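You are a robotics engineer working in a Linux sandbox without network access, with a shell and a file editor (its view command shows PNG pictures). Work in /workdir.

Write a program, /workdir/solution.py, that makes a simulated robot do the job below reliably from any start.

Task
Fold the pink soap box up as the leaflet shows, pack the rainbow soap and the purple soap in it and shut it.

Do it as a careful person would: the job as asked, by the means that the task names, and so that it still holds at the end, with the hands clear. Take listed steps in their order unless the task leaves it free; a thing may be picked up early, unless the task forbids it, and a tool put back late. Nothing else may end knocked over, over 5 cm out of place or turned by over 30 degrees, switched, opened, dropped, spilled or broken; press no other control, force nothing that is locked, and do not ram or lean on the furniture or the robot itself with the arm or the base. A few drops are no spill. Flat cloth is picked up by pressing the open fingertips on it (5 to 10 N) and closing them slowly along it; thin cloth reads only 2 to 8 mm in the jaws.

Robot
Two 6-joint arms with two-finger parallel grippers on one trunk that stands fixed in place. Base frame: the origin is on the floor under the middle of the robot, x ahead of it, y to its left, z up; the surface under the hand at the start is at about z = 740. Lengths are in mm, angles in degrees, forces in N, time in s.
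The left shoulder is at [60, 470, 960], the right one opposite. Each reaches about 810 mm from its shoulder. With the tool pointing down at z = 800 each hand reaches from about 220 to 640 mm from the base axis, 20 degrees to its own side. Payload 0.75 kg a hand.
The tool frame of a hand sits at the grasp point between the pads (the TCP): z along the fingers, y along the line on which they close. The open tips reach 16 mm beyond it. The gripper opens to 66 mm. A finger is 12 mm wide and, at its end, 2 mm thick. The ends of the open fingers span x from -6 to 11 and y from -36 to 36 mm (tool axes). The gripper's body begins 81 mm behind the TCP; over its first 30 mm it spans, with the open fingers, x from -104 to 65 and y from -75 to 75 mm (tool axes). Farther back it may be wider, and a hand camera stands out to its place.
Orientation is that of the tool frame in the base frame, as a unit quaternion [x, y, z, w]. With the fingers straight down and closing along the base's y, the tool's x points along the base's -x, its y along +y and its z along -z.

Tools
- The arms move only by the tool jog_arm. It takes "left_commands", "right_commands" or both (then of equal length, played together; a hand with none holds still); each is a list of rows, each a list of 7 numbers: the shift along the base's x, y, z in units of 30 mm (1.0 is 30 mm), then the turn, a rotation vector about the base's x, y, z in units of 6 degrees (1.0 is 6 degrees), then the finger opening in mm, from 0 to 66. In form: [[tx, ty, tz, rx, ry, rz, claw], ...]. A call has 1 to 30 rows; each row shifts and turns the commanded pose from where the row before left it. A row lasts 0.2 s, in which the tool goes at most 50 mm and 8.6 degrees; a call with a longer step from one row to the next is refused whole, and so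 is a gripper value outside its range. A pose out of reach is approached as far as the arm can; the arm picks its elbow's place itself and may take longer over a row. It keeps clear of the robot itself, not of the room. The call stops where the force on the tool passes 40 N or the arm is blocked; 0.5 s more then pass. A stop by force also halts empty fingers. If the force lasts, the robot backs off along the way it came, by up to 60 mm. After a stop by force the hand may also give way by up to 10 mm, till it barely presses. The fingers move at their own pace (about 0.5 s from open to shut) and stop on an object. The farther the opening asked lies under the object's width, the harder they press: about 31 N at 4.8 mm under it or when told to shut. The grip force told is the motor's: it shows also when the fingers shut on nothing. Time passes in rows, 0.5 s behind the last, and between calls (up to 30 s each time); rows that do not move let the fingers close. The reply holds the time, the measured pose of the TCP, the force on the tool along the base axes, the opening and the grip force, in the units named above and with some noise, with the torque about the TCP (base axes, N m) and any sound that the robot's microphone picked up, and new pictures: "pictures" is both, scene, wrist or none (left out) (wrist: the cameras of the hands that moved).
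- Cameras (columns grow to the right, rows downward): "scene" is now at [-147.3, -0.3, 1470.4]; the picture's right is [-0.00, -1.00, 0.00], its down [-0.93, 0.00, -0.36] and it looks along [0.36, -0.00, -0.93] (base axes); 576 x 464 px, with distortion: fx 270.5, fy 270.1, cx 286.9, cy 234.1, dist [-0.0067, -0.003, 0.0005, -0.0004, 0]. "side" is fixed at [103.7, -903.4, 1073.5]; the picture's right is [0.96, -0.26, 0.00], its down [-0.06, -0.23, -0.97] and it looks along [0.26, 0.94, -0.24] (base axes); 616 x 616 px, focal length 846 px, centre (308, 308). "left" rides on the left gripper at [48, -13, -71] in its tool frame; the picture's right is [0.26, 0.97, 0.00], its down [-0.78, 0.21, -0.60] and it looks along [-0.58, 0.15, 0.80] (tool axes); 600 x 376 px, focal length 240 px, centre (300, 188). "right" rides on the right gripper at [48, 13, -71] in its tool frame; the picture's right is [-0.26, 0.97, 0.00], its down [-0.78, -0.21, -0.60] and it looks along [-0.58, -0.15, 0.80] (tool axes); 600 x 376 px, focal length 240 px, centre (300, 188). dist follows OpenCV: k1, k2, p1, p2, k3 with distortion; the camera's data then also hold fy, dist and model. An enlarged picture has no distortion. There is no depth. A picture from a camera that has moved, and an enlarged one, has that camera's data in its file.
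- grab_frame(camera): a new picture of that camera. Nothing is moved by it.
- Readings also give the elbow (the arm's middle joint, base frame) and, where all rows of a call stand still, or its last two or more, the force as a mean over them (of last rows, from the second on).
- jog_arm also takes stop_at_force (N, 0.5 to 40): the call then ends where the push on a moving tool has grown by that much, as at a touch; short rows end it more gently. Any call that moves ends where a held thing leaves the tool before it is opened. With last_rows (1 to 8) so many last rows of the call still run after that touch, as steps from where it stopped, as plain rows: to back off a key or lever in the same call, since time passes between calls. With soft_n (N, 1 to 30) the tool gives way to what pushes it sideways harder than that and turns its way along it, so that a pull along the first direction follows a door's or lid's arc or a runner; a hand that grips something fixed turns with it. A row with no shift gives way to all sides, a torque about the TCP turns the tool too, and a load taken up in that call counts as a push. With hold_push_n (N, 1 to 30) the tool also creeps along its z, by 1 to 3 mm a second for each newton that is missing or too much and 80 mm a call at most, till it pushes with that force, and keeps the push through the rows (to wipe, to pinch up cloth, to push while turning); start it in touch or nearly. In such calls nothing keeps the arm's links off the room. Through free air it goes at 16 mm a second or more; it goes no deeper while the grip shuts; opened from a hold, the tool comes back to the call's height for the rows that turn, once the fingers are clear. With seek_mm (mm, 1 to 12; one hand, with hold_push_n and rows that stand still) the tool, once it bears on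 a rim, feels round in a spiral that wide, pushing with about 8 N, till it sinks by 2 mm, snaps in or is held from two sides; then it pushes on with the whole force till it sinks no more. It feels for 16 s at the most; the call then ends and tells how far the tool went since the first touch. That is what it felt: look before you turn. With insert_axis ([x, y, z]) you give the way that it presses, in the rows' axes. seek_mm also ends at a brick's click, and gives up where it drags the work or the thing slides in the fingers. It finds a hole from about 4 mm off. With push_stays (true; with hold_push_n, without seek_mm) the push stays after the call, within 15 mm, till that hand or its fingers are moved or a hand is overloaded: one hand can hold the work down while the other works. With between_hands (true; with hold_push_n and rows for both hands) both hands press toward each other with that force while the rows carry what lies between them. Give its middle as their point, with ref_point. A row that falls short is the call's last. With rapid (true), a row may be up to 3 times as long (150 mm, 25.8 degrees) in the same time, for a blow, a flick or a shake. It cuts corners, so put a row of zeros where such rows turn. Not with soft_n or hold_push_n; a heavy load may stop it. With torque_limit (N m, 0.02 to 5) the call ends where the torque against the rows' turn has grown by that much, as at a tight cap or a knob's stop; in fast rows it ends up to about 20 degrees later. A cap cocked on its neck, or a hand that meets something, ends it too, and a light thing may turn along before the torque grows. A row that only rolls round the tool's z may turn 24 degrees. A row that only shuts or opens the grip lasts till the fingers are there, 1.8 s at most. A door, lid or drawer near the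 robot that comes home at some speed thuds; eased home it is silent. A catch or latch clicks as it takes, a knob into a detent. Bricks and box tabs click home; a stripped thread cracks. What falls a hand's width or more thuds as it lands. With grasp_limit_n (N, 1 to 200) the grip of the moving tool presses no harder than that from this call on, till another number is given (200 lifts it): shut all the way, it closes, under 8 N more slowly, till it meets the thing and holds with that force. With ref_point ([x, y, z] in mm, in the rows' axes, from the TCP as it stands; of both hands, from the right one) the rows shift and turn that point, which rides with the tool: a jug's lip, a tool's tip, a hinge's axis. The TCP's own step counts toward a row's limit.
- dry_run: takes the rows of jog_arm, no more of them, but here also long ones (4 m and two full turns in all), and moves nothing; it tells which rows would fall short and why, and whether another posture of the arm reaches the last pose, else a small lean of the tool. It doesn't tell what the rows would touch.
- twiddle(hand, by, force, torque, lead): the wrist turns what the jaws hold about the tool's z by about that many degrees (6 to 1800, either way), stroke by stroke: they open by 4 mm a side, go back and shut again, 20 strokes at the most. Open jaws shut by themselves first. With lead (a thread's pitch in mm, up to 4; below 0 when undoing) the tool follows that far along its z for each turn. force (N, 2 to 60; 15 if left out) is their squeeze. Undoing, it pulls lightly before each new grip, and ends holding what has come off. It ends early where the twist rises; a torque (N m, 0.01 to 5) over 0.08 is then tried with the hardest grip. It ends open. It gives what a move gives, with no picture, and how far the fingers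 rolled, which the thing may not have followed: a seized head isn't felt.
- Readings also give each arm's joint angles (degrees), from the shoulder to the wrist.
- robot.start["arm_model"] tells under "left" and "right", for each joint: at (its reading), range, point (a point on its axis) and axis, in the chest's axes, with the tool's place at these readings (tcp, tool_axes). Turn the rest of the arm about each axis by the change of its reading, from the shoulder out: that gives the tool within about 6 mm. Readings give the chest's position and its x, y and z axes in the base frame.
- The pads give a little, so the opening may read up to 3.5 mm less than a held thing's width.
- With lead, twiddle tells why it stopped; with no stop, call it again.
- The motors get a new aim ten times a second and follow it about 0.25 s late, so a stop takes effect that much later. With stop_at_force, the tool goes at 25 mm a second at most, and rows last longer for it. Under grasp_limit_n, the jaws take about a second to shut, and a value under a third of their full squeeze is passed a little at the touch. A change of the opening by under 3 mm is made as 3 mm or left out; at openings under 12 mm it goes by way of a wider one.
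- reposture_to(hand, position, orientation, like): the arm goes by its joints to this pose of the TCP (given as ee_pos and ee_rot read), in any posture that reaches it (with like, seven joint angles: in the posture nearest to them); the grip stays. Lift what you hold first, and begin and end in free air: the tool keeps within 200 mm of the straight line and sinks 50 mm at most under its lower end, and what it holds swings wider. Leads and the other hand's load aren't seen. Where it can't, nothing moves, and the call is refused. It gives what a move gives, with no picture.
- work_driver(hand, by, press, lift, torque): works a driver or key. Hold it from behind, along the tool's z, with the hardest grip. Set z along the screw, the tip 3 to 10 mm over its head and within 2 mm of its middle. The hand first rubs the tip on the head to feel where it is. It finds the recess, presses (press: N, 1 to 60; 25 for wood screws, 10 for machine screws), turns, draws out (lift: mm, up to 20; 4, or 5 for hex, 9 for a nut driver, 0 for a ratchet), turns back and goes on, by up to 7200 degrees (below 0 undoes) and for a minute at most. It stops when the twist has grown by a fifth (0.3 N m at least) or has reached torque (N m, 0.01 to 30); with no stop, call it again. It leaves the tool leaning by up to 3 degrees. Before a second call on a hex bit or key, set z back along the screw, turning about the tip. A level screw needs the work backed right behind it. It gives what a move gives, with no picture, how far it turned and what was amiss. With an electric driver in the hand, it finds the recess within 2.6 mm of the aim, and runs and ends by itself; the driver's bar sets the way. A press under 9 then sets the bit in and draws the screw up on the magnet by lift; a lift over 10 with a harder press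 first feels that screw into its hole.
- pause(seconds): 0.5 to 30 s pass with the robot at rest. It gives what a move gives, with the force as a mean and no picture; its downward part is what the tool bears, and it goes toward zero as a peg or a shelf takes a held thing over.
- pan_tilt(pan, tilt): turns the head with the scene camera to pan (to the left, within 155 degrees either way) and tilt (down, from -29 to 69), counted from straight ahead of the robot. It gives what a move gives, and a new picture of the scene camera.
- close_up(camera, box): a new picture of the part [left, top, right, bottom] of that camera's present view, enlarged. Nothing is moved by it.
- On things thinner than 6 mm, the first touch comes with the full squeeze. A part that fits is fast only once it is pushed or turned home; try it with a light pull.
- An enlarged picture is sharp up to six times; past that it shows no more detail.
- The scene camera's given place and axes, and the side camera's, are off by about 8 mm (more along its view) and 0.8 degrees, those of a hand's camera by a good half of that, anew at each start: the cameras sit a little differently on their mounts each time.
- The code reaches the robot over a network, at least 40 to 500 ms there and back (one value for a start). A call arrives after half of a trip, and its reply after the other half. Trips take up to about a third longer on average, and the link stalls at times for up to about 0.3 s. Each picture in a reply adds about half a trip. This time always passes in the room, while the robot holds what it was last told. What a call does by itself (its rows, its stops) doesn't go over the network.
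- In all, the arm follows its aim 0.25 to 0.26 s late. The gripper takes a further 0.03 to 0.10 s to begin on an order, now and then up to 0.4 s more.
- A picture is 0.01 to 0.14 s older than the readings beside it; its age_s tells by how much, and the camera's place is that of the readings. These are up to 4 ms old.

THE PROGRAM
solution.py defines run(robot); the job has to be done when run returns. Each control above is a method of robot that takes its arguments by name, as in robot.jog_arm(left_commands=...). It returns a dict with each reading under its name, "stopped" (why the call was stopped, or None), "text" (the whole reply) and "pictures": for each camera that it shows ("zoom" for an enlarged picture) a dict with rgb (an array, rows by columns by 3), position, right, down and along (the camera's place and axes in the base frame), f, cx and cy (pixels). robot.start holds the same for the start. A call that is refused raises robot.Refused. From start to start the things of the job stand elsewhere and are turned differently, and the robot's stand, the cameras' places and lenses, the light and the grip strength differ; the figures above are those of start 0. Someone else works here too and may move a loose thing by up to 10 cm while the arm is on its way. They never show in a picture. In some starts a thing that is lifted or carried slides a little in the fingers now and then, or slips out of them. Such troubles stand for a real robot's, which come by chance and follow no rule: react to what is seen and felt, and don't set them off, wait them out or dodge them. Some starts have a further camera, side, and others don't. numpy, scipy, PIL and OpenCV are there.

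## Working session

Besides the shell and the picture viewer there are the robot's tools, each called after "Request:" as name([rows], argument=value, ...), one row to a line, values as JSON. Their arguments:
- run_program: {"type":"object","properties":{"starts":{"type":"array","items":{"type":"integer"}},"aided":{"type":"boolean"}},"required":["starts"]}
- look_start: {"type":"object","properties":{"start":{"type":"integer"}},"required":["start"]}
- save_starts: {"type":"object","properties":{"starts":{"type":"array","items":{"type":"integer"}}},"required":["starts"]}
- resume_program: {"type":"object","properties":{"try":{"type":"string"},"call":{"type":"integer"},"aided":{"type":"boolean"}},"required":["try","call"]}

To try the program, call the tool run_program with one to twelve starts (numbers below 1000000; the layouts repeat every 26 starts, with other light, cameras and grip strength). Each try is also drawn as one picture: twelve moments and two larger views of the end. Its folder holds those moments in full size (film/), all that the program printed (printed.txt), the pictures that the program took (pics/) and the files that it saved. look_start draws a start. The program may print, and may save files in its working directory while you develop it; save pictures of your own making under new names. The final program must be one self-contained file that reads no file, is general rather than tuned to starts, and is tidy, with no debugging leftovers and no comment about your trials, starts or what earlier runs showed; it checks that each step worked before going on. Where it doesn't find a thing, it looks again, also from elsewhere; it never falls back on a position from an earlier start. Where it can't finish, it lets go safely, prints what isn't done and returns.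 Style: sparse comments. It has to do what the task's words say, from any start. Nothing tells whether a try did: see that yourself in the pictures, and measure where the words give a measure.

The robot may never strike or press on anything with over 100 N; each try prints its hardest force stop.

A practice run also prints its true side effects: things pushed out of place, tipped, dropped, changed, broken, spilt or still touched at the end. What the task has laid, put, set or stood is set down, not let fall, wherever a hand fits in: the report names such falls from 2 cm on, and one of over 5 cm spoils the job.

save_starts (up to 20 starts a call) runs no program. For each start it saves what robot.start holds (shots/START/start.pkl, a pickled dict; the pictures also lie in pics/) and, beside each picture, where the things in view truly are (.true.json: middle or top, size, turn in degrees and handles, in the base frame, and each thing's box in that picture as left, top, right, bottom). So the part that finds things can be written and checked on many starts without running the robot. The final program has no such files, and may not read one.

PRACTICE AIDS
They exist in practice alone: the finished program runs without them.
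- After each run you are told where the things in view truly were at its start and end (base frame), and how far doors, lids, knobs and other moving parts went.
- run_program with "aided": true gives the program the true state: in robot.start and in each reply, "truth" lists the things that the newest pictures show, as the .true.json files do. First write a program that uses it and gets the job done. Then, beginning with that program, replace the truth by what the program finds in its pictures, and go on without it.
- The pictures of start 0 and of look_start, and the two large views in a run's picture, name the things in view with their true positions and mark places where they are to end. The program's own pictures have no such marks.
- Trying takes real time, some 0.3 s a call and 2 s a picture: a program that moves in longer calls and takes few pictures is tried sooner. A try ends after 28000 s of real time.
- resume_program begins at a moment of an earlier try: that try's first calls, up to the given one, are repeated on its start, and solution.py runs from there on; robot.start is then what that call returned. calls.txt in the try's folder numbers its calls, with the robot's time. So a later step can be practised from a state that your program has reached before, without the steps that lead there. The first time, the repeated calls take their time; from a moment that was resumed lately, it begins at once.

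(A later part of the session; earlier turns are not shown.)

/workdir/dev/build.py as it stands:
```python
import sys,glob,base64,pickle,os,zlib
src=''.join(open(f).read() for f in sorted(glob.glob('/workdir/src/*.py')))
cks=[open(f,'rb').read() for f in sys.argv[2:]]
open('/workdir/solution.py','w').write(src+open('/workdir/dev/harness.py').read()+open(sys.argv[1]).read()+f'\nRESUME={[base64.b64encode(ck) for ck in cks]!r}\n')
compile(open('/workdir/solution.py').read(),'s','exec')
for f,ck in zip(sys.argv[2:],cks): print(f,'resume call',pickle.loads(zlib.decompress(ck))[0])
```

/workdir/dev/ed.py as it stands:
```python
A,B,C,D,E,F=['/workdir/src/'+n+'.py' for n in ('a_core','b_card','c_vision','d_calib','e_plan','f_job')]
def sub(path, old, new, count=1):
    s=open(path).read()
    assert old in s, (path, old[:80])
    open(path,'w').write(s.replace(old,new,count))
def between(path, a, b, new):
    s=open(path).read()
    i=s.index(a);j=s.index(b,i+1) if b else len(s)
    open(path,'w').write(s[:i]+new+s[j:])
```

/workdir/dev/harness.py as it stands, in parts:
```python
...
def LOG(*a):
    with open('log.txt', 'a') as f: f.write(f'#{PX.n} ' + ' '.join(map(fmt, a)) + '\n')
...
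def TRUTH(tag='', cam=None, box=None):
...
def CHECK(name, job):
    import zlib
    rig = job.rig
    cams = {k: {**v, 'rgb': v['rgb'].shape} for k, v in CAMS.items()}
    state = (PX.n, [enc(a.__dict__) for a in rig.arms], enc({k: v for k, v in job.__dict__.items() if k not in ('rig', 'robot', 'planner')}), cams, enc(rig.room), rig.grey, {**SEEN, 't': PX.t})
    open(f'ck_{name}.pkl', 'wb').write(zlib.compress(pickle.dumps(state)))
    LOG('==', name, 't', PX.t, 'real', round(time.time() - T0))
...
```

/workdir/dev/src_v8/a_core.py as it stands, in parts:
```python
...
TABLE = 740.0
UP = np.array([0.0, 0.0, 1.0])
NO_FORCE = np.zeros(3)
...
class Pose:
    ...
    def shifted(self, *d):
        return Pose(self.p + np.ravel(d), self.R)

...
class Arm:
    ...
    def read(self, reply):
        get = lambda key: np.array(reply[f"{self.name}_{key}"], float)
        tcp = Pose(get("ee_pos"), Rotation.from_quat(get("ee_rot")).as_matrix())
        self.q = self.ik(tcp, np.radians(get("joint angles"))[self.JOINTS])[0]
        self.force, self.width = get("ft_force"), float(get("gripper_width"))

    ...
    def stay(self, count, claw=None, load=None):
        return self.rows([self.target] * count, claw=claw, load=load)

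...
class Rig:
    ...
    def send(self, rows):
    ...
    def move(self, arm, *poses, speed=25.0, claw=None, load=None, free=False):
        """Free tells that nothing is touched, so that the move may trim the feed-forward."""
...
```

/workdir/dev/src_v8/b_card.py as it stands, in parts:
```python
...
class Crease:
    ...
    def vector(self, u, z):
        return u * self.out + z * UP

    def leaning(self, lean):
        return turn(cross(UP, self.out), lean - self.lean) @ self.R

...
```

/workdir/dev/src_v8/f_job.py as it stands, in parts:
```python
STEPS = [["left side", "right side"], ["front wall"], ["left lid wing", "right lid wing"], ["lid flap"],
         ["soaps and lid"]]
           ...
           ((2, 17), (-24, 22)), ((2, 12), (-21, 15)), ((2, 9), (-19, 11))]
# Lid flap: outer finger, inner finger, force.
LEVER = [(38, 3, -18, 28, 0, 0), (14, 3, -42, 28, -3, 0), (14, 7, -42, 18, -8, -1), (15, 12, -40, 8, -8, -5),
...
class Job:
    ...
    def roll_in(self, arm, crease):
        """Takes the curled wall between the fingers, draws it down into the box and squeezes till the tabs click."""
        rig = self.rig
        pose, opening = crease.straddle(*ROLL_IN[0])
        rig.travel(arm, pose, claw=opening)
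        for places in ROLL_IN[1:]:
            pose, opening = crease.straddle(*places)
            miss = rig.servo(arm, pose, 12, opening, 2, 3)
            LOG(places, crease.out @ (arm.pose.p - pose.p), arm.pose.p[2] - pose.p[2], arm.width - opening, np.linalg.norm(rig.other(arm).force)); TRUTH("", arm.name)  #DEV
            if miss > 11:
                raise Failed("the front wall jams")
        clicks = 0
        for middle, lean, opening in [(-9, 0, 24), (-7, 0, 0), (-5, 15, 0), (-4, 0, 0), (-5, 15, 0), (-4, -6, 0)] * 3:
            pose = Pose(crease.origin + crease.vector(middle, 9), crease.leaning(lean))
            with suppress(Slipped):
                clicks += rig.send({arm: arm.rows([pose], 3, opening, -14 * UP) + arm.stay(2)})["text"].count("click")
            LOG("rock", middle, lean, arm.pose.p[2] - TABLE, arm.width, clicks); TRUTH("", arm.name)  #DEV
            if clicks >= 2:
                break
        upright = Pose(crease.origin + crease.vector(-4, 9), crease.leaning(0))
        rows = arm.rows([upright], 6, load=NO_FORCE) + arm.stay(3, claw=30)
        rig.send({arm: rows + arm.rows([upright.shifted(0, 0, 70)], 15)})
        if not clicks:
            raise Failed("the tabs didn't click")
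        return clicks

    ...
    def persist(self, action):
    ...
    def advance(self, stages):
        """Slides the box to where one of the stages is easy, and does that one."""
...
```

```bash
cd /workdir; grep "TROUBLE\|REACH\|force on\|ODD" runs/094_start*/log.txt | cut -c1-200 | sed 's/runs.094_start//; s/.log.txt//'; echo; awk '/do front wall/{f=1} f' runs/094_start115/log.txt | grep -v " press \|find_box\| soap " | cut -c1-170 | head -75
```

```text
114:#289 TROUBLE the front wall jams | 
115:#333 TROUBLE the tabs didn't click |  {IW:85.6 WT:37.7 BW:28.5 FW:41.4 LFE:80.1 RFE:80.1} at [338. 151. 155.  29.]
115:#356 TROUBLE the box isn't where it was expected | 
115:#470 TROUBLE the tabs didn't click |  {BW:4.1 IW:54.2 WT:25.9 FW:51.0 LFE:84.3 RFE:85.9 LS:81.1} at [340. 159. 155.   4.]
115:#492 TROUBLE the box isn't where it was expected | 
115:#514 TROUBLE the box isn't where it was expected | 
115:#536 TROUBLE the box isn't where it was expected | 
119:#568 TROUBLE the lid doesn't stay shut | 

#189 do front wall [340.9 157.3 155.3] 0.21 left [[-90 [0.0 40.0 -60.0 36.0 0.60]] [-90 [0.0 68.0 -60.0 36.0 0.60]]]
#191 locate left [[127 0.99] [126 1.00]] [ 0.2 -0.3] {}  |  err [3.1 1.9 0.4]
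#193 locate right [[122 0.99] [132 0.99]] [ 1.4 -0.2] {}  |  err [4.5 1.8 0.7]
#198 locate left [[110 0.98] [111 0.98]] [0.6 1. ] {}  |  err [2.7 2.  0.5]
#200 table [5.1 1.9] [-7.5  7.7 23.4]
#206 pressed [2.3 2. ] [-3.1 17.7 23.2] |  | [-3.3  8.2] 11 | [-4.1 13.1] 10 | [-6.  18.5] 11 | [-8.5 23.5] 10 | [-11.7  29.2] 10 | [-15.5  34.2] 9
#214 pried [-15.5  34.2] 35.1 |  {IW:13.3 WT:17.6 FW:18.2}
#219 [73 0 12] [78.6  1.6] |  {IW:0.60 WT:4.5 FW:2.8}
#221 [71.5 8 8] [71.4  7.4] |  {WT:6.4 FW:7.6}
#223 [70 15 3] [69.4 15.2] |  {IW:4.6 WT:10.1 FW:10.8}
#225 [66 23 -4] [65.9 23.2] |  {IW:9.4 WT:15.2 FW:12.6}
#227 [60 27 -8] [63.  27.5] |  {IW:13.6 WT:20.9 FW:10.9}
#229 [51 29 -6] [41.7 31.7] |  {IW:11.4 WT:56.6 FW:13.2}
#231 [38 29 3] [34.2 31.1] |  {IW:10.2 WT:62.0 FW:16.1}
#233 [26 27 10] [19.6 27.8] |  {IW:8.9 WT:112 FW:11.3}
#235 bent [19.6 27.8] |  {IW:7.8 FW:9.0 WT:115}
#239 locate left [[87 1.00] [86 1.00]] [-1.  -2.1] {front wall:9.9 wall top:63.9} [[31867 9.9 63.9] [31719 23.8 46.2] [31853 11.8 61.7]] |  {IW:1.5 FW:5.9 WT:65.8} err [1
#243 swing [-3.6  3.6] |  {WT:61.3 FW:88.3 LFE:96.7 RFE:96.3}
#245 over [-3.6  3.6] |  {FW:89.3 LFE:98.4 RFE:98.0} at [339. 153. 155.   0.]
#249 locate left [[89 0.91] [102 1.00]] [ 0.6 -2.7] {front wall:49.3} [[25810 49.3] [25803 48.7] [25803 48.7]] |  {LFE:84.4 FW:50.4 RFE:86.0} err [ 2.3  0.3 -0.1]
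#249 == curled t 554 real 790
#257 [[62 31] [34 51]] 1.1 0.88 -1.4 31.9 |  at [340. 155. 155.   0.]
#259 [[42 30] [14 51]] 0.23 0.87 0.80 32.5 |  {WT:67.6 FW:54.6}
#263 [[28 30] [0 55]] -0.58 3.3 -1.7 34.3 |  {WT:73.0 FW:59.4}
#266 [[17 31] [-11 58]] -0.86 0.59 0.30 33.8 |  {WT:77.3 BW:1.3 FW:65.5}
#269 [[8 31] [-20 58]] 1.4 0.83 0.50 33.8 |  {WT:69.4 FW:76.8 LFE:86.2 LS:80.1} at [340. 155. 155.   2.]
#271 [[4 31] [-25 54]] 1.2 -0.18 -0.41 34.5 |  {WT:68.2 FW:85.9 LFE:95.4 RFE:95.2}
#273 [[4 28] [-27 46]] -1.5 0.80 1.2 33.8 |  {BW:0.0 IW:4.8 FW:92.2 LFE:106 RFE:106 LS:81.9 RS:81.9} at [340. 155. 155.   0.]
#277 [[3 24] [-28 37]] 0.09 3.2 0.98 33.3 |  {WT:67.2 IW:27.3 LFE:104 RFE:104 LS:83.4 RS:83.5}
#281 [[3 20] [-27 29]] 1.3 -3.3 1.3 32.9 |  {WT:90.6 IW:32.7 FW:87.4 LFE:90.8 RFE:90.8 LS:88.5 RS:88.5}
#283 STOP stopped in row 2 (left hand): the held thing left the tool; the commanded pose is now the  True
#288 [[2 17] [-24 22]] 2.8 -2.2 -0.58 33.2 |  {WT:97.0 IW:39.3 FW:89.6 LFE:89.5 RFE:89.5 LS:90.0 RS:90.0}
#292 [[2 12] [-21 15]] 0.89 1.8 2.1 35.9 |  {IW:45.7 FW:90.7}
#295 [[2 9] [-19 11]] 0.75 -0.20 2.4 34.2 |  {IW:53.3 WT:98.4}
#297 rock -9 0 3.3 33.9 0 |  {IW:37.3 FW:86.9 WT:87.8 RS:88.1 LS:88.1}
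#299 rock -7 0 3.1 33.1 0 |  {IW:40.1 FW:85.7 WT:86.7}
#301 rock -5 15 6.6 33.8 0 |  {IW:61.6 FW:77.8 WT:65.8 RFE:88.1 LFE:88.1}
#303 rock -4 0 3.4 27.5 0 |  {IW:81.9 FW:82.7 WT:55.8}
#305 rock -5 15 6.5 31.2 0 |  {IW:83.1 FW:78.4 WT:48.5}
#307 rock -4 -6 4.8 26.2 0 |  {IW:101 FW:88.2 WT:36.7 RFE:89.1 LFE:89.1 RS:82.7 LS:83.1}
#309 rock -9 0 2.9 27.0 0 |  {IW:95.9 FW:86.6 WT:41.7}
#311 rock -7 0 3.0 26.9 0 | 
#313 rock -5 15 6.5 33.0 0 |  {FW:83.0 IW:89.5 WT:39.6 RFE:88.1 LFE:88.1}
#315 rock -4 0 3.3 26.7 0 |  {IW:92.4 FW:85.1 WT:46.8 RS:85.1 LS:85.1}
#317 rock -5 15 6.4 31.5 0 |  {FW:81.7 WT:40.0} at [340. 157. 155.   0.]
#319 rock -4 -6 4.8 26.6 0 |  {IW:97.9 FW:88.6 RFE:89.9 LFE:89.6 RS:82.7 LS:83.1}
#321 rock -9 0 2.9 26.9 0 |  {IW:94.7 FW:86.9 WT:44.5 RFE:88.8}
#323 rock -7 0 2.9 26.6 0 |  {IW:96.1 WT:43.2}
#325 rock -5 15 6.5 32.2 0 |  {FW:84.0 IW:94.0 WT:37.1 LFE:88.3}
#327 rock -4 0 3.1 26.1 0 |  {FW:85.8 WT:46.9 RS:85.0 LS:85.0}
#329 rock -5 15 5.2 21.0 0 |  {FW:88.3 IW:109 BW:2.6 WT:48.8 LFE:89.2 RS:86.1 LS:86.1} at [340. 157. 155.   3.]
#331 rock -4 -6 4.7 23.0 0 |  {IW:98.6 FW:89.9 BW:0.10 WT:52.4 RFE:91.8 LFE:91.8 RS:84.6 LS:84.6} at [340. 157. 155.   0.]
#333 TROUBLE the tabs didn't click |  {IW:85.6 WT:37.7 BW:28.5 FW:41.4 LFE:80.1 RFE:80.1} at [338. 151. 155.  29.]
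#340 states [[14190 50.0] [14185 41.8 43.8] [14359 35.8 85.8 104]]
#340 survey {WT:49.4 IW:61.0 FW:48.0 RS:81.1 LS:81.2 BW:6.6} err [1.6 5.4 0.6] at [340. 156. 155.   0.]
#340 plan front wall here 0.18 there [340.  180.  155.6] 0.35 0.13
#340 do front wall [341.6 161.4 155.6] 0.18 left [[-90 [0.0 40.0 -60.0 36.0 0.60]] [-90 [0.0 68.0 -60.0 36.0 0.60]]]
#342 locate left [[70 0.51] [69 0.50]] [0. 0.] {front wall:35.8}  |  err [1.6 5.4 0.6]
#344 locate left [[85 0.80] [85 0.79]] [ 0.  -6.7] {front wall:46.6}  |  err [ 1.6 -1.3 -0.1]
#347 locate right [[101 0.84] [95 0.84]] [1.9 3.3] {}  |  err [ 3.5  2.  -0.3]
#353 locate left [[76 0.41] [74 0.43]] [0. 0.] {}  |  err [ 1.6 -1.3 -0.1]
#355 locate left [[92 0.71] [92 0.71]] [0. 0.] {}  |  err [ 1.6 -1.3 -0.1]
#356 TROUBLE the box isn't where it was expected | 
#363 survey err [2.2 6.7 0.2]
#363 plan front wall here 0.18 there [340.  180.  155.2] 0.35 0.13
#363 do front wall [342.2 162.7 155.2] 0.18 left [[-90 [0.0 40.0 -60.0 36.0 0.60]] [-90 [0.0 68.0 -60.0 36.0 0.60]]]
#365 locate left [[67 0.52] [67 0.52]] [0. 0.] {front wall:46.6}  |  err [2.2 6.7 0.2]
#367 locate left [[80 0.61] [82 0.83]] [ -0.9 -10.1] {front wall:42.2}  |  err [ 1.3 -3.4 -0.1]
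#370 locate right [[99 0.82] [98 0.83]] [2.4 5.4] {}  |  err [ 3.7  2.  -0.3]
#375 locate left [[66 0.46] [66 0.46]] [0. 0.] {}  |  err [ 0.3 -4.4 -0.1]
#377 locate left [[93 0.75] [92 0.75]] [1.1 1.7] {}  |  err [ 2.4 -1.7 -0.6]
#378 == curled t 743 real 1036
#387 [[62 31] [34 51]] -1.1 -2.6 -1.6 30.0 |  at [341. 157. 155.   7.]
#389 [[42 30] [14 51]] 0.86 0.66 0.70 29.2 |  {WT:53.1 FW:65.1 IW:58.4 LFE:83.3 RFE:83.3}
#392 [[28 30] [0 55]] -0.23 0.69 1.1 29.6 |  {WT:54.5 IW:55.1 LFE:84.8 RFE:86.7}
```

```bash
cd /workdir && for s in 094_start106 094_start108 094_start111 094_start113 094_start116 094_start122 ; do echo "== $s"; grep -h "\[\[2 1\|\[\[2 9\| rock " runs/$s/log.txt | cut -c6-120; done; grep -h " rock -9" runs/09[34]*/log.txt | awk '{print $5,$6}' | tr '\n' ';'; echo; grep -n "^#*29[2-9]\b" runs/094_start115/calls.txt | cut -c1-260; sed -n '295,299p' runs/094_start115/calls.txt | cut -c1-300
```

```text
== 094_start106
[[2 17] [-24 22]] 0.55 -1.0 0.22 30.6 |  {WT:98.7 IW:34.3 LFE:92.5 RFE:92.4}
[[2 12] [-21 15]] 1.2 1.8 -0.09 33.4 |  {IW:47.7 FW:89.4 LFE:89.5 RFE:89.5}
[[2 9] [-19 11]] 0.52 0.72 0.70 32.0 |  {IW:54.3}
rock -9 0 3.0 22.1 0 |  {IW:60.8 FW:88.1 WT:95.8}
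rock -7 0 3.2 8.2 0 |  {FW:89.9 IW:109 WT:71.6 RS:89.2 LS:89.5}
rock -5 15 3.1 12.5 0 |  {IW:106}
rock -4 0 2.8 8.6 2 |  {IW:98.9 WT:81.8}
== 094_start108
[[2 17] [-24 22]] 2.0 -2.5 -1.8 31.6 |  {WT:97.4 IW:44.8 FW:87.6 RS:90.0 LS:90.0}
[[2 12] [-21 15]] 0.61 0.10 -1.1 32.6 |  {IW:51.6 FW:90.4 BW:0.0} at [344. 160. 161.   0.]
[[2 9] [-19 11]] -0.97 0.90 1.2 30.8 |  {IW:53.6 WT:98.4 LFE:90.0 RFE:90.0}
rock -9 0 9.1 23.0 0 | 
rock -7 0 8.5 19.6 0 |  {IW:67.3 FW:88.1 WT:91.6}
rock -5 15 8.3 13.1 0 |  {FW:89.5 IW:107 WT:71.0}
rock -4 0 7.2 8.3 2 |  {IW:98.8 WT:81.9}
== 094_start111
[[2 17] [-24 22]] 1.1 -0.17 -0.68 31.9 |  {WT:95.6 IW:37.1 BW:0.10 FW:90.8 LFE:93.3 RFE:92.9 LS:90.2 RS:90.1}
[[2 12] [-21 15]] -0.03 0.58 1.3 32.5 |  {WT:98.1 IW:45.1 LFE:92.1 RFE:92.0}
[[2 9] [-19 11]] 0.97 3.3 -1.9 27.7 |  {IW:56.3 FW:88.8 LFE:89.4 RFE:89.4}
rock -9 0 2.4 23.9 0 |  {IW:57.4 WT:97.0}
rock -7 0 2.2 8.3 0 |  {FW:89.9 IW:109 WT:71.7 RS:87.5 LS:87.5}
rock -5 15 2.1 13.2 0 |  {IW:107}
rock -4 0 2.4 8.5 2 |  {IW:101 WT:79.7}
== 094_start113
[[2 17] [-24 22]] 1.2 -2.2 -5.3 32.1 |  {WT:98.1 IW:47.6 FW:89.4 LFE:89.5 RFE:89.5 LS:90.1}
[[2 12] [-21 15]] 0.05 1.9 -1.7 31.2 |  {IW:50.1}
[[2 9] [-19 11]] -0.08 1.4 0.10 30.1 |  {IW:56.0 FW:88.1}
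rock -9 0 2.2 25.2 0 |  {IW:57.3}
rock -7 0 2.8 18.0 0 |  {IW:85.5 WT:80.1}
rock -5 15 2.1 13.5 0 |  {FW:89.5 IW:107 WT:71.7 RS:89.5}
rock -4 0 2.2 8.8 2 |  {IW:100 WT:80.5}
== 094_start116
[[2 17] [-24 22]] 1.1 0.67 0.22 4.7 |  {IW:36.2 FW:87.5 LFE:89.4 RFE:89.3 LS:91.1}
[[2 12] [-21 15]] 0.25 0.18 -1.6 0.86 |  {IW:54.2}
[[2 9] [-19 11]] -0.68 0.86 -1.00 3.9 |  {IW:57.6} at [331. 157. 161.   0.]
rock -9 0 4.3 23.4 0 |  at [332. 159. 161.   0.]
rock -7 0 3.8 9.6 0 |  {FW:89.8 IW:108 WT:72.5 LS:87.8 RS:88.4} at [331. 161. 161.   0.]
rock -5 15 3.5 10.2 0 |  {IW:107 BW:-13.3 LID:6.0} at [331. 163. 161.   5.]
rock -4 0 3.6 9.0 2 |  {FW:90.7 IW:101 WT:79.5 BW:0.0 LID:0.70 RFE:90.3} at [331. 162. 161.   0.]
== 094_start122
[[2 17] [-24 22]] 0.62 0.11 -0.28 28.1 |  {IW:36.0 FW:90.0} at [335. 197. 151.   0.]
[[2 12] [-21 15]] 1.5 0.73 0.51 32.1 |  {IW:49.9 LFE:89.5 RFE:89.5 LS:90.7}
[[2 9] [-19 11]] 1.8 0.57 -0.60 31.7 |  {IW:58.3 FW:88.1 WT:97.6}
rock -9 0 3.1 23.5 0 | 
rock -7 0 3.3 22.5 0 | 
rock -5 15 3.4 13.1 0 |  {FW:89.4 IW:107 WT:71.6}
rock -4 0 3.4 8.5 2 |  {IW:98.8 WT:81.9}
4.0 25.4;0.73 24.0;3.7 24.1;3.9 23.9;2.7 24.4;3.2 24.0;2.7 26.3;3.3 24.3;2.6 24.5;7.1 22.9;2.5 24.9;5.3 23.2;2.6 25.3;3.0 22.1;9.1 23.0;2.4 23.9;2.2 25.2;7.7 22.7;3.3 33.9;2.9 27.0;2.9 26.9;5.7 32.3;5.2 28.3;5.4 28.5;4.3 23.4;3.0 24.5;6.8 23.2;6.9 23.2;3.1 23.5;3.2 23.1;
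292:292 600.2 s jog_arm
293:293 600.3 s grab_frame
294:294 601.6 s jog_arm
295:295 602.4 s jog_arm
296:296 602.6 s grab_frame
297:297 604.3 s jog_arm
298:298 604.4 s grab_frame
299:299 605.9 s jog_arm
295 602.4 s jog_arm
296 602.6 s grab_frame
297 604.3 s jog_arm
298 604.4 s grab_frame
299 605.9 s jog_arm
```

```bash
cd /workdir && awk '/^#389 /{f=1} f' runs/094_start115/log.txt | grep -v " press \|find_box\| soap " | cut -c1-130 | head -22; echo ==114; awk '/== curled/{f=1} /== front_wall/{f=0} f' runs/094_start114/log.txt | grep -v " press \|find_box\| soap " | cut -c1-150
```

```text
#389 [[42 30] [14 51]] 0.86 0.66 0.70 29.2 |  {WT:53.1 FW:65.1 IW:58.4 LFE:83.3 RFE:83.3}
#392 [[28 30] [0 55]] -0.23 0.69 1.1 29.6 |  {WT:54.5 IW:55.1 LFE:84.8 RFE:86.7}
#396 [[17 31] [-11 58]] 3.1 -3.1 -0.20 29.6 |  {WT:58.1 BW:5.5 FW:52.9} at [341. 157. 155.   5.]
#398 [[8 31] [-20 58]] 0.66 0.47 0.30 30.2 |  {BW:9.5 FW:58.1 LFE:88.2} at [341. 156. 155.   9.]
#402 STOP stopped in row 2 (left hand): the held thing left the tool; the commanded pose is now the  True
#404 [[4 31] [-25 54]] 0.35 3.6 -0.41 31.9 |  {WT:55.5 FW:72.8 BW:11.9 LFE:85.5 RFE:85.5} at [340. 156. 155.  12.]
#408 STOP stopped in row 2 (left hand): the held thing left the tool; the commanded pose is now the  True
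#410 [[4 28] [-27 46]] 0.46 2.0 -0.05 29.8 |  {WT:53.5 IW:61.2 FW:79.9 BW:8.6 LFE:87.3 RFE:87.3} at [341. 156. 155.   9.]
#414 [[3 24] [-28 37]] -0.00 1.9 0.58 27.9 |  {WT:57.5 FW:87.0 BW:6.6 LFE:90.6 RFE:90.9 LS:82.7 RS:82.4} at [341. 157. 155.   7.]
#418 [[3 20] [-27 29]] 0.82 -1.4 1.7 30.8 |  {WT:58.5 IW:67.8 FW:91.1 BW:1.1 LFE:96.2 RFE:96.2 RS:83.5} at [341. 157. 155.   1.]
#420 STOP stopped in row 2 (left hand): the held thing left the tool; the commanded pose is now the  True
#423 [[2 17] [-24 22]] 2.6 0.70 1.3 29.6 |  {WT:65.1 IW:72.9 FW:87.7 LFE:89.9 RFE:89.9 LS:85.3 RS:85.3}
#425 STOP stopped in row 2 (left hand): the held thing left the tool; the commanded pose is now the  True
#428 [[2 12] [-21 15]] 4.5 -0.91 1.8 28.4 |  {IW:77.2 WT:72.9 BW:0.10 LS:86.4 RS:86.4}
#432 [[2 9] [-19 11]] 3.1 -0.49 2.1 29.0 |  {IW:80.2 FW:89.7 WT:74.9 LFE:92.1 RFE:92.1}
#434 rock -9 0 5.7 32.3 0 |  {FW:81.5 IW:62.3 BW:2.1 WT:58.2 LFE:87.9 RFE:87.9 LS:83.4 RS:83.4}
#436 rock -7 0 5.9 30.2 0 |  {FW:80.4 IW:78.5 WT:45.0}
#438 rock -5 15 7.3 31.0 0 |  {FW:71.2 IW:84.2 BW:-0.0 WT:36.1 LFE:86.0 RFE:86.0} at [339. 159. 156.   0.]
#440 rock -4 0 4.5 26.9 0 |  {FW:79.7 IW:108 WT:15.3 LFE:87.7 RFE:87.7 LS:84.5 RS:84.5}
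#442 rock -5 15 7.2 28.5 0 |  {FW:67.6 IW:96.2 WT:24.8 LFE:85.7 RFE:85.7}
#444 rock -4 -6 4.9 27.0 0 |  {FW:82.1 IW:112 WT:9.7 LFE:87.9 RFE:87.9 LS:83.0 RS:83.0}
#446 rock -9 0 5.2 28.3 0 |  {FW:78.1 IW:103 WT:16.5}
==114
#255 == curled t 646 real 876
#264 [[62 31] [34 51]] 0.62 -0.31 -1.6 32.5 | 
#268 [[42 30] [14 51]] -0.43 0.48 0.60 31.9 |  {WT:66.2 FW:51.4}
#272 [[28 30] [0 55]] 0.49 0.75 -1.9 30.7 |  {WT:73.2 FW:56.0}
#276 [[17 31] [-11 58]] 1.2 0.99 0.00 30.8 |  {WT:74.8 FW:60.7}
#280 [[8 31] [-20 58]] -0.07 5.6 -1.5 30.6 |  {WT:65.1 FW:78.5 LFE:86.6 RFE:86.8 RS:80.7}
#284 [[4 31] [-25 54]] 4.9 5.5 0.39 30.2 |  {WT:70.4 FW:72.2 LFE:85.5 RFE:85.2}
#288 [[4 28] [-27 46]] -1.1 9.3 -0.55 29.0 |  {WT:66.8 FW:83.9 LFE:92.0 RFE:92.0}
#289 TROUBLE the front wall jams | 
#296 states [[15584 49.5] [15551 52.6 57.5] [15632 53.0 76.9 94.9]]
#296 survey {WT:64.9 RFE:84.8 FW:49.8 LFE:85.4} err [-1.3  3.7  1.4]
#296 plan front wall here 0.17 there [340.  140.  157.4] 0.33 0.13
#296 do front wall [340.7 158.7 157.4] 0.17 left [[-90 [0.0 40.0 -60.0 36.0 0.60]] [-90 [0.0 68.0 -60.0 36.0 0.60]]]
#298 locate left [[98 0.88] [97 0.91]] [0.6 0.4] {front wall:52.0}  |  err [-0.6  4.1 -0.7]
#300 locate right [[124 0.99] [129 0.99]] [-0.9 -2.1] {}  |  err [-1.5  2.  -0.2]
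#305 locate left [[80 0.84] [82 0.82]] [-0.4 -0.4] {}  |  err [-1.   3.7 -0.7]
#305 == curled t 739 real 982
#314 [[62 31] [34 51]] -0.41 1.8 -1.3 27.8 | 
#318 [[42 30] [14 51]] -1.1 -2.5 -1.9 27.8 | 
#321 [[28 30] [0 55]] -0.10 0.96 -0.44 27.9 |  {WT:69.8 FW:56.5}
#324 [[17 31] [-11 58]] 0.03 0.44 -1.8 28.5 |  {WT:72.1 FW:61.9}
#328 [[8 31] [-20 58]] -0.67 -1.6 -1.5 28.4 |  {FW:72.4}
#330 [[4 31] [-25 54]] 0.68 -0.39 0.39 28.5 |  {WT:79.0 BW:1.7} at [342. 154. 156.   2.]
#334 [[4 28] [-27 46]] -0.84 1.0 1.6 28.0 |  {WT:78.0 BW:0.10 IW:6.4 FW:80.6 LFE:96.7 RFE:96.0} at [342. 154. 156.   0.]
#337 [[3 24] [-28 37]] 0.24 -1.4 0.58 27.3 |  {WT:96.7 IW:8.5 LFE:97.9 LS:90.8 RS:90.7}
#341 [[3 20] [-27 29]] -1.4 1.7 0.68 28.3 |  {WT:91.0 IW:26.5 FW:83.1 LFE:96.7 LS:92.4 RS:92.3}
#343 STOP stopped in row 2 (left hand): the held thing left the tool; the commanded pose is now the  True
#345 [[2 17] [-24 22]] -1.6 0.48 0.12 36.3 |  {WT:97.4 IW:33.9 FW:87.1 LFE:89.4 RFE:89.4}
#348 [[2 12] [-21 15]] -0.55 0.18 -0.89 35.1 |  {WT:99.0 FW:88.2 IW:56.2}
#352 [[2 9] [-19 11]] -1.7 0.17 2.3 33.4 |  {IW:57.2}
#354 rock -9 0 7.7 22.7 0 | 
#356 rock -7 0 7.4 8.3 0 |  {IW:108 FW:89.8 WT:72.8 LS:88.4 RS:88.9}
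#358 rock -5 15 7.2 13.0 0 |  {IW:106}
#360 TEXT [heard: click, click]
#360 rock -4 0 5.8 8.3 2 |  {IW:99.2 WT:81.5}
```

```bash
cd /workdir && awk '/== packed/{f=1} f' runs/094_start119/log.txt | grep -v "find_box\| soap \| tuck " | tail -28 | cut -c1-190; ls runs/094_start115/ck_*; grep "== " runs/094_start115/log.txt
```

```text
#518 == packed t 1144 real 1456
#521 locate left [[117 1.00] [118 1.00]] [0.8 1.9] {}  |  err [ 1.7 -0.2  0.1]
#522 locate right [[70 1.00] [75 1.00]] [ 0.9 -1.3] {}  |  err [ 2.6 -1.5  0.2]
#528 lid [89 18 30 38] [-2.3 -0.8  0.3] 64.2 |  {LID:27.1 BW:82.2} at [382.  24.   0.   0.]
#531 lid [44 14 38 38] [-0.4  2.6 -0.9] 64.2 |  {LID:12.4 BW:43.7}
#537 lid [89 63 38 38] [-2.2  0.8  0.8] 64.2 |  {LID:58.5 BW:90.7 RBE:90.1 LBE:90.1}
#550 urged [-40.6  43.9] |  {LF:101}
#552 lid [89 78 38 30] [-1.7  4.7 -3.4] 64.2 |  {LF:105 BW:85.0 LID:84.3 RBE:88.9 LBE:88.9}
#553 sink -3.4 [-39.3  44.5] [-3.3  7.2  8. ] | 
#556 off [-2.8  4.7 -6. ] |  {LID:88.0 LF:88.0}
#559 lid [89 91 36 22] [-3.1  4.9 -3. ] 64.6 |  {BW:89.3 LID:94.0 LBE:94.8 RBE:94.9 LF:83.6 WT:83.3 LLW:96.3 RLW:92.6 LS:89.7 RS:89.7}
#560 pressed -3.0 [-6.5  7.1 14.3] | 
#568 states [[1355 18.3 24.4] [2006 31.7 18.6] [4277 72.7 19.1] [4829 82.0 15.5] [5403 83.9 94.8] [5409 81.4 96.6]]
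#568 survey {BW:86.3 LBE:90.0} err [ 5.  -5.8 -1. ] at [379.  29.   0.   0.]
#568 TROUBLE the lid doesn't stay shut | 
#573 states [[869 14.5 19.0] [1998 28.7 21.9] [4435 74.4 19.0] [4876 81.1 16.4] [5411 83.6 95.3] [5425 83.7 94.0]]
#573 survey err [ 5.1 -4.4 -0.7]
#573 plan soaps and lid here 0.15 there [380.    0.   -0.7] 0.32 0.13
#573 do soaps and lid [384.1  24.6  -0.7] 0.15 right [[[[27 0] 90] None] [90 None] [-90 None]]
#573 == packed t 1249 real 1556
#576 locate left [[142 1.00] [142 1.00]] [-3.9  4.2] {back wall:85.0 lid:95.7}  |  {LID:96.7 IW:96.8 LF:80.8} err [ 1.1 -0.2 -0.9]
#579 lid [89 91 36 22] [-3.5  4.  -3.7] 64.2 |  {BW:90.7 LID:93.4 RBE:90.1 LF:85.9}
#580 pressed -3.7 [-7.4  9.3 14.1] | 
#588 states [[835 13.4 17.3] [1994 30.6 18.9] [4401 72.7 19.8] [4846 80.9 16.7] [5443 83.6 95.5] [5441 83.6 94.8]]
#588 survey {BW:86.2} err [ 4.7 -4.7 -0.4] at [381.  33.   0.   0.]
#588 == soaps_and_lid t 1298 real 1588
#589 final
#589 end t 1298 real 1591
runs/094_start115/ck_curled.pkl
runs/094_start115/ck_left_side.pkl
runs/094_start115/ck_ready.pkl
runs/094_start115/ck_right_side.pkl
#38 == ready t 82.6 real 123
#121 == left_side t 270 real 458
#182 == right_side t 439 real 652
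#249 == curled t 554 real 790
#378 == curled t 743 real 1036
```

```bash
cd /workdir && cat > solution.py <<'E'
def run(robot):
    def show(tag, r):
        r2 = robot.grab_frame(camera='left')
        t = r2['truth']; t = t['things'] if isinstance(t, dict) else t
        a = {x['name'][14:]: round(x['now']) for x in t if x['name'][14:] in ('front wall', 'wall top', 'inner wall')}
        print(tag, r['left_gripper_width'], r['left_grip_force'], r['left_ee_pos'], r['left_ft_force'], a, r['stopped'])
    show('start', robot.start)
    show('still21', robot.jog_arm(left_commands=[[0, 0, 0, 0, 0, 0, 21.095]] * 2))
    show('open24', robot.jog_arm(left_commands=[[0, 0, 0, 0, 0, 0, 24]] * 1))
    show('open24', robot.jog_arm(left_commands=[[0, 0, 0, 0, 0, 0, 24]] * 2))
    for k in range(4):
        show('down', robot.jog_arm(left_commands=[[0, 0, -0.13, 0, 0, 0, 24]] * 1))
    show('shut', robot.jog_arm(left_commands=[[0, 0, 0, 0, 0, 0, 0]] * 3))
E
```

```text
(no output)
```

Request:
resume_program(try="runs/094_start115", call=296, aided=true)

```text
start 115: the program ran to its end; ended at 613 s after 17 calls; force stops 0; side effects: soap box is still touched; soap box front is still touched; soap box inner is still touched; soap box back is still touched; picture: runs/095_start115/film.png
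truly, at the start (base frame, mm): pink soap box middle [341.0, 54.0, 741.0], turned -117.0 degrees; rainbow soap middle [404.0, -203.0, 758.0], turned 73.0 degrees; pink soap box inside top [342.0, 53.0, 743.0], turned -117.0 degrees; purple soap middle [315.0, -169.0, 758.0], turned 66.0 degrees; soap board middle [360.0, -186.0, 743.0], turned 69.0 degrees; pink soap box front wall middle [279.0, 85.0, 741.0], turned to -0.0 degrees (shut 90.0, open 0.0); pink soap box wall top middle [259.0, 95.0, 741.0], turned to -0.0 degrees (shut 90.0, open 0.0); pink soap box inner wall middle [241.0, 105.0, 741.0], turned to -0.0 degrees (shut 90.0, open 0.0); pink soap box right front ear middle [231.0, -7.0, 741.0], turned to 0.0 degrees (shut 90.0, open 0.0); pink soap box right side middle [294.0, -39.0, 741.0], turned to 0.0 degrees (shut 90.0, open 0.0); pink soap box back wall middle [403.0, 23.0, 741.0], turned to -0.0 degrees (shut 90.0, open 0.0); pink soap box left front ear middle [325.0, 179.0, 741.0], turned to 0.0 degrees (shut 90.0, open 0.0); pink soap box right lid wing middle [420.0, -92.0, 741.0], turned to 0.0 degrees (shut 90.0, open 0.0); pink soap box right back ear middle [355.0, -70.0, 741.0], turned to 0.0 degrees (shut 90.0, open 0.0); pink soap box left side middle [388.0, 147.0, 741.0], turned to 0.0 degrees (shut 90.0, open 0.0); pink soap box left back ear middle [449.0, 116.0, 741.0], turned to 0.0 degrees (shut 90.0, open 0.0)
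truly, at the end (base frame, mm): pink soap box middle [341.0, 154.0, 741.0], turned 154.0 degrees; rainbow soap middle [404.0, -203.0, 758.0], turned 73.0 degrees; pink soap box inside top [340.0, 153.0, 743.0], turned 154.0 degrees; purple soap middle [315.0, -169.0, 758.0], turned 66.0 degrees; pink soap box inner wall middle [356.0, 186.0, 767.0], turned to 62.3 degrees (shut 90.0, open 0.0); pink soap box front wall middle [364.0, 202.0, 760.0], turned to 84.1 degrees (shut 90.0, open 0.0); pink soap box back wall middle [310.0, 91.0, 741.0], turned to 0.0 degrees (shut 90.0, open 0.0); pink soap box wall top middle [363.0, 201.0, 778.0], turned to 76.9 degrees (shut 90.0, open 0.0); pink soap box lid middle [282.0, 33.0, 742.0], turned to 0.5 degrees (shut 90.0, open 0.0); pink soap box left back ear middle [378.0, 80.0, 760.0], turned to 84.0 degrees (shut 90.0, open 0.0); pink soap box left front ear middle [420.0, 169.0, 760.0], turned to 89.0 degrees (shut 90.0, open 0.0); pink soap box right front ear middle [304.0, 226.0, 760.0], turned to 89.0 degrees (shut 90.0, open 0.0); pink soap box right back ear middle [259.0, 138.0, 760.0], turned to 85.0 degrees (shut 90.0, open 0.0); pink soap box left side middle [419.0, 116.0, 760.0], turned to 89.0 degrees (shut 90.0, open 0.0); pink soap box right side middle [263.0, 192.0, 760.0], turned to 89.0 degrees (shut 90.0, open 0.0); pink soap box left lid wing middle [366.0, -10.0, 742.0], turned to 0.1 degrees (shut 90.0, open 0.0)
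truly, parts that move: pink soap box front wall turns from 90 (shut) to 0 (open) degrees: -0 at the start, -0 to 92.2 on the way, 84.1 at the end; pink soap box wall top turns from 90 (shut) to 0 (open) degrees: -0 at the start, -0 to 114.8 on the way, 76.9 at the end; pink soap box inner wall turns from 90 (shut) to 0 (open) degrees: -0 at the start, -0 to 62.4 on the way, 62.3 at the end; pink soap box right front ear turns from 90 (shut) to 0 (open) degrees: 0 at the start, -7.4 to 145.6 on the way, 89 at the end; pink soap box right side turns from 90 (shut) to 0 (open) degrees: 0 at the start, 0 to 137.7 on the way, 89 at the end; pink soap box back wall turns from 90 (shut) to 0 (open) degrees: -0 at the start, -0 to 1.8 on the way, 0 at the end; pink soap box left front ear turns from 90 (shut) to 0 (open) degrees: 0 at the start, -7.3 to 143.7 on the way, 89 at the end; pink soap box right lid wing turns from 90 (shut) to 0 (open) degrees: 0 at the start, 0 to 0.1 on the way, 0.1 at the end
start 23.5 7.7 [362.4, 190.9, 764.0] [5.0, 13.4, 11.6] {'inner wall': 53, 'front wall': 91, 'wall top': 98} None
still21 23.5 8.1 [362.4, 190.9, 763.8] [4.9, 11.0, 10.9] {'inner wall': 53, 'front wall': 91, 'wall top': 98} None
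open24 32.3 21.9 [357.8, 188.8, 760.3] [4.1, 8.4, 4.5] {'inner wall': 50, 'front wall': 83, 'wall top': 80} None
open24 32.3 20.5 [357.8, 189.0, 760.2] [3.9, 8.9, 4.9] {'inner wall': 51, 'front wall': 83, 'wall top': 80} None
down 29.9 20.4 [358.2, 189.7, 757.6] [6.2, 8.2, 7.9] {'inner wall': 60, 'front wall': 84, 'wall top': 77} None
down 29.1 18.8 [358.4, 189.9, 756.8] [2.7, 10.6, 15.8] {'inner wall': 62, 'front wall': 84, 'wall top': 77} None
down 29.1 14.8 [358.6, 189.8, 756.7] [0.2, 15.9, 26.6] {'inner wall': 62, 'front wall': 84, 'wall top': 77} None
down 29.1 15.3 [358.7, 189.8, 756.6] [-3.6, 17.8, 31.9] {'inner wall': 62, 'front wall': 84, 'wall top': 77} None
shut 29.0 24.8 [358.7, 189.7, 756.6] [-3.4, 17.8, 35.5] {'inner wall': 62, 'front wall': 84, 'wall top': 77} None
```

```bash
cd /workdir && cat > solution.py <<'E'
def run(robot):
    def show(tag, r):
        r2 = robot.grab_frame(camera='left')
        t = r2['truth']; t = t['things'] if isinstance(t, dict) else t
        a = [round(x['now']) for n in ('front wall', 'wall top', 'inner wall') for x in t if x['name'][14:] == n]
        print(tag, r['left_gripper_width'], r['left_grip_force'], r['left_ee_pos'], r['left_ft_force'], a, r['stopped'], r['text'].count('click'))
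    for k in range(2):
        show('down', robot.jog_arm(left_commands=[[0.03, 0.06, -0.1, 0, 0, 0, 21.095]] * 2))
    show('shut', robot.jog_arm(left_commands=[[0, 0, 0, 0, 0, 0, 0]] * 3))
    show('shut', robot.jog_arm(left_commands=[[0.03, 0.06, 0, 0, 0, 0, 0]] * 2))
E
```

```text
(no output)
```

Request:
resume_program(try="runs/094_start115", call=296, aided=true)

```text
start 115: the program ran to its end; ended at 608 s after 8 calls; force stops 0; side effects: soap box is still touched; soap box front is still touched; soap box inner is still touched; soap box back is still touched; picture: runs/096_start115/film.png
truly, at the start (base frame, mm): pink soap box middle [341.0, 54.0, 741.0], turned -117.0 degrees; rainbow soap middle [404.0, -203.0, 758.0], turned 73.0 degrees; pink soap box inside top [342.0, 53.0, 743.0], turned -117.0 degrees; purple soap middle [315.0, -169.0, 758.0], turned 66.0 degrees; soap board middle [360.0, -186.0, 743.0], turned 69.0 degrees; pink soap box front wall middle [279.0, 85.0, 741.0], turned to -0.0 degrees (shut 90.0, open 0.0); pink soap box wall top middle [259.0, 95.0, 741.0], turned to -0.0 degrees (shut 90.0, open 0.0); pink soap box inner wall middle [241.0, 105.0, 741.0], turned to -0.0 degrees (shut 90.0, open 0.0); pink soap box right front ear middle [231.0, -7.0, 741.0], turned to 0.0 degrees (shut 90.0, open 0.0); pink soap box right side middle [294.0, -39.0, 741.0], turned to 0.0 degrees (shut 90.0, open 0.0); pink soap box back wall middle [403.0, 23.0, 741.0], turned to -0.0 degrees (shut 90.0, open 0.0); pink soap box left front ear middle [325.0, 179.0, 741.0], turned to 0.0 degrees (shut 90.0, open 0.0); pink soap box right lid wing middle [420.0, -92.0, 741.0], turned to 0.0 degrees (shut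 90.0, open 0.0); pink soap box right back ear middle [355.0, -70.0, 741.0], turned to 0.0 degrees (shut 90.0, open 0.0); pink soap box left side middle [388.0, 147.0, 741.0], turned to 0.0 degrees (shut 90.0, open 0.0); pink soap box left back ear middle [449.0, 116.0, 741.0], turned to 0.0 degrees (shut 90.0, open 0.0)
truly, at the end (base frame, mm): pink soap box middle [341.0, 154.0, 741.0], turned 154.0 degrees; rainbow soap middle [404.0, -203.0, 758.0], turned 73.0 degrees; pink soap box inside top [340.0, 153.0, 743.0], turned 154.0 degrees; purple soap middle [315.0, -169.0, 758.0], turned 66.0 degrees; pink soap box inner wall middle [357.0, 188.0, 761.0], turned to 56.5 degrees (shut 90.0, open 0.0); pink soap box front wall middle [363.0, 201.0, 760.0], turned to 88.8 degrees (shut 90.0, open 0.0); pink soap box back wall middle [310.0, 92.0, 741.0], turned to 0.0 degrees (shut 90.0, open 0.0); pink soap box wall top middle [362.0, 198.0, 777.0], turned to 97.9 degrees (shut 90.0, open 0.0); pink soap box lid middle [282.0, 34.0, 742.0], turned to 0.5 degrees (shut 90.0, open 0.0); pink soap box left back ear middle [378.0, 80.0, 759.0], turned to 84.0 degrees (shut 90.0, open 0.0); pink soap box right back ear middle [259.0, 138.0, 759.0], turned to 85.0 degrees (shut 90.0, open 0.0); pink soap box left side middle [418.0, 116.0, 760.0], turned to 90.0 degrees (shut 90.0, open 0.0); pink soap box right side middle [263.0, 192.0, 760.0], turned to 90.0 degrees (shut 90.0, open 0.0); pink soap box left lid wing middle [366.0, -10.0, 742.0], turned to 0.1 degrees (shut 90.0, open 0.0); pink soap box lid flap middle [255.0, -20.0, 742.0], turned to -0.0 degrees (shut 90.0, open 0.0); pink soap box right lid wing middle [196.0, 73.0, 742.0], turned to 0.1 degrees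 (shut 90.0, open 0.0)
truly, parts that move: pink soap box front wall turns from 90 (shut) to 0 (open) degrees: -0 at the start, -0 to 90.7 on the way, 88.8 at the end; pink soap box wall top turns from 90 (shut) to 0 (open) degrees: -0 at the start, -0 to 98.4 on the way, 97.9 at the end; pink soap box inner wall turns from 90 (shut) to 0 (open) degrees: -0 at the start, -0 to 56.5 on the way, 56.5 at the end; pink soap box right front ear turns from 90 (shut) to 0 (open) degrees: 0 at the start, 0 to 0 on the way, 0 at the end; pink soap box right side turns from 90 (shut) to 0 (open) degrees: 0 at the start, 0 to 90 on the way, 90 at the end; pink soap box back wall turns from 90 (shut) to 0 (open) degrees: -0 at the start, -0 to -0 on the way, 0 at the end; pink soap box left front ear turns from 90 (shut) to 0 (open) degrees: 0 at the start, 0 to 0 on the way, 0 at the end; pink soap box right lid wing turns from 90 (shut) to 0 (open) degrees: 0 at the start, 0 to 0.1 on the way, 0.1 at the end
down 24.2 9.8 [361.9, 190.8, 761.9] [3.5, 7.3, 16.9] [91, 98, 54] None 0
down 24.8 13.4 [361.9, 190.2, 756.5] [2.1, 7.5, 20.3] [90, 98, 55] None 0
shut 23.8 22.4 [362.1, 190.5, 756.4] [3.7, 7.7, 22.7] [89, 98, 56] None 0
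shut 23.5 22.0 [362.2, 190.7, 756.4] [0.7, 5.8, 21.3] [89, 98, 56] None 0
```

```bash
cd /workdir && cat > /tmp/e.py <<'E'
exec(open('/workdir/dev/ed.py').read())
between(F,'        clicks = 0\n        for middle','        upright = Pose','''        self.crease = crease.origin, crease.R, arm.name; CHECK("rolled", self)  #DEV
        return self.snap_in(arm, crease)

    def snap_in(self, arm, crease):
        """Squeezes and rocks the foot of the wall till the tabs click. While they drag, the arm pulls outward too."""
        rig, clicks = self.rig, 0
        rig.move(arm, Pose(crease.origin + crease.vector(-9, 9), crease.leaning(0)), speed=3, load=-14 * UP)
        for k, (middle, lean) in enumerate(ROCK * 4):
            pose = Pose(crease.origin + crease.vector(middle, 9), crease.leaning(lean))
            load = crease.vector(min(3 * k, 12) * (arm.width > 17), -14)
            with suppress(Slipped):
                clicks += rig.send({arm: arm.rows([pose], 3, 0, load) + arm.stay(2)})["text"].count("click")
            LOG("rock", middle, lean, arm.pose.p[2] - TABLE, arm.width, clicks); TRUTH("", arm.name)  #DEV
            if clicks >= 2:
                break
''')
sub(F,'''        rig.move(arm, Pose(crease.origin + crease.vector(-9, 9), crease.leaning(0)), speed=3, load=-14 * UP)
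''','''        at = lambda middle, lean: Pose(crease.origin + crease.vector(middle, 9), crease.leaning(lean))
        with suppress(Slipped):
            rig.send({arm: arm.rows([at(-9, 0)], 3, load=-14 * UP) + arm.stay(2)})
        LOG("down", arm.pose.p[2] - TABLE, arm.width); TRUTH("", arm.name)  #DEV
''')
sub(F,'''            pose = Pose(crease.origin + crease.vector(middle, 9), crease.leaning(lean))
            load =''','''            load =''')
sub(F,'arm.rows([pose], 3, 0, load)','arm.rows([at(middle, lean)], 3, 0, load)')
sub(F,'''        upright = Pose(crease.origin + crease.vector(-4, 9), crease.leaning(0))
        rows = arm.rows([upright], 6, load=NO_FORCE) + arm.stay(3, claw=30)
        rig.send({arm: rows + arm.rows([upright.shifted(0, 0, 70)], 15)})
''','''        rows = arm.rows([at(-4, 0)], 6, load=NO_FORCE) + arm.stay(3, claw=30)
        rig.send({arm: rows + arm.rows([at(-4, 0).shifted(0, 0, 70)], 15)})
''')
sub(F,'''# Lid flap: outer''','''ROCK = [(-7, 0), (-5, 15), (-4, 0), (-5, 15), (-4, -6)]
# Lid flap: outer''')
E
python3 /tmp/e.py
cat > dev/front2.py <<'E'
def experiment(job):
    global STRICT
    STRICT = True
    if not job.done:
        job.persist(job.prepare); job.done.append("measuring")
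    for names, mk in zip(STEPS[:2], (job.side_stage, job.front_stage)):
        while stages := [mk(n) for n in names if n not in job.done]:
            job.done.append(job.persist(lambda: job.advance(stages)).name)
            CHECK(job.done[-1].replace(" ", "_"), job)
E
python3 dev/build.py dev/front2.py runs/094_start115/ck_right_side.pkl
```

```text
runs/094_start115/ck_right_side.pkl resume call 182
```

Request:
resume_program(try="runs/094_start115", call=182, aided=true)

```text
start 115: the program ran to its end; ended at 665 s after 157 calls; force stops 0; side effects: none; picture: runs/097_start115/film.png
truly, at the start (base frame, mm): pink soap box middle [341.0, 54.0, 741.0], turned -117.0 degrees; rainbow soap middle [404.0, -203.0, 758.0], turned 73.0 degrees; pink soap box inside top [342.0, 53.0, 743.0], turned -117.0 degrees; purple soap middle [315.0, -169.0, 758.0], turned 66.0 degrees; soap board middle [360.0, -186.0, 743.0], turned 69.0 degrees; pink soap box front wall middle [279.0, 85.0, 741.0], turned to -0.0 degrees (shut 90.0, open 0.0); pink soap box wall top middle [259.0, 95.0, 741.0], turned to -0.0 degrees (shut 90.0, open 0.0); pink soap box inner wall middle [241.0, 105.0, 741.0], turned to -0.0 degrees (shut 90.0, open 0.0); pink soap box right front ear middle [231.0, -7.0, 741.0], turned to 0.0 degrees (shut 90.0, open 0.0); pink soap box right side middle [294.0, -39.0, 741.0], turned to 0.0 degrees (shut 90.0, open 0.0); pink soap box back wall middle [403.0, 23.0, 741.0], turned to -0.0 degrees (shut 90.0, open 0.0); pink soap box left front ear middle [325.0, 179.0, 741.0], turned to 0.0 degrees (shut 90.0, open 0.0); pink soap box right lid wing middle [420.0, -92.0, 741.0], turned to 0.0 degrees (shut 90.0,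 open 0.0); pink soap box right back ear middle [355.0, -70.0, 741.0], turned to 0.0 degrees (shut 90.0, open 0.0); pink soap box left side middle [388.0, 147.0, 741.0], turned to 0.0 degrees (shut 90.0, open 0.0); pink soap box left back ear middle [449.0, 116.0, 741.0], turned to 0.0 degrees (shut 90.0, open 0.0)
truly, at the end (base frame, mm): pink soap box middle [339.0, 154.0, 741.0], turned 154.0 degrees; rainbow soap middle [404.0, -203.0, 758.0], turned 73.0 degrees; pink soap box inside top [339.0, 153.0, 743.0], turned 154.0 degrees; purple soap middle [315.0, -169.0, 758.0], turned 66.0 degrees; pink soap box back wall middle [309.0, 91.0, 741.0], turned to 0.0 degrees (shut 90.0, open 0.0); pink soap box left back ear middle [377.0, 80.0, 760.0], turned to 84.0 degrees (shut 90.0, open 0.0); pink soap box lid middle [281.0, 33.0, 742.0], turned to 0.4 degrees (shut 90.0, open 0.0); pink soap box right back ear middle [258.0, 138.0, 760.0], turned to 85.0 degrees (shut 90.0, open 0.0); pink soap box left side middle [418.0, 116.0, 760.0], turned to 88.3 degrees (shut 90.0, open 0.0); pink soap box wall top middle [360.0, 198.0, 778.0], turned to 83.9 degrees (shut 90.0, open 0.0); pink soap box left lid wing middle [365.0, -10.0, 742.0], turned to 0.0 degrees (shut 90.0, open 0.0); pink soap box inner wall middle [359.0, 195.0, 761.0], turned to 94.9 degrees (shut 90.0, open 0.0); pink soap box right side middle [261.0, 192.0, 760.0], turned to 88.3 degrees (shut 90.0, open 0.0); pink soap box front wall middle [362.0, 201.0, 760.0], turned to 89.1 degrees (shut 90.0, open 0.0); pink soap box lid flap middle [255.0, -21.0, 742.0], turned to -0.0 degrees (shut 90.0, open 0.0); pink soap box right lid wing middle [195.0, 72.0, 742.0], turned to 0.1 degrees (shut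 90.0, open 0.0)
truly, parts that move: pink soap box front wall turns from 90 (shut) to 0 (open) degrees: -0 at the start, -0.1 to 91.9 on the way, 89.1 at the end; pink soap box wall top turns from 90 (shut) to 0 (open) degrees: -0 at the start, -0 to 116.6 on the way, 83.9 at the end; pink soap box inner wall turns from 90 (shut) to 0 (open) degrees: -0 at the start, -0 to 107.3 on the way, 94.9 at the end; pink soap box right front ear turns from 90 (shut) to 0 (open) degrees: 0 at the start, -7.4 to 145.6 on the way, 89.4 at the end; pink soap box right side turns from 90 (shut) to 0 (open) degrees: 0 at the start, 0 to 137.7 on the way, 88.3 at the end; pink soap box back wall turns from 90 (shut) to 0 (open) degrees: -0 at the start, -0.1 to 3.8 on the way, 0 at the end; pink soap box left front ear turns from 90 (shut) to 0 (open) degrees: 0 at the start, -7.3 to 143.7 on the way, 89.4 at the end; pink soap box right lid wing turns from 90 (shut) to 0 (open) degrees: 0 at the start, 0 to 0.1 on the way, 0.1 at the end
```

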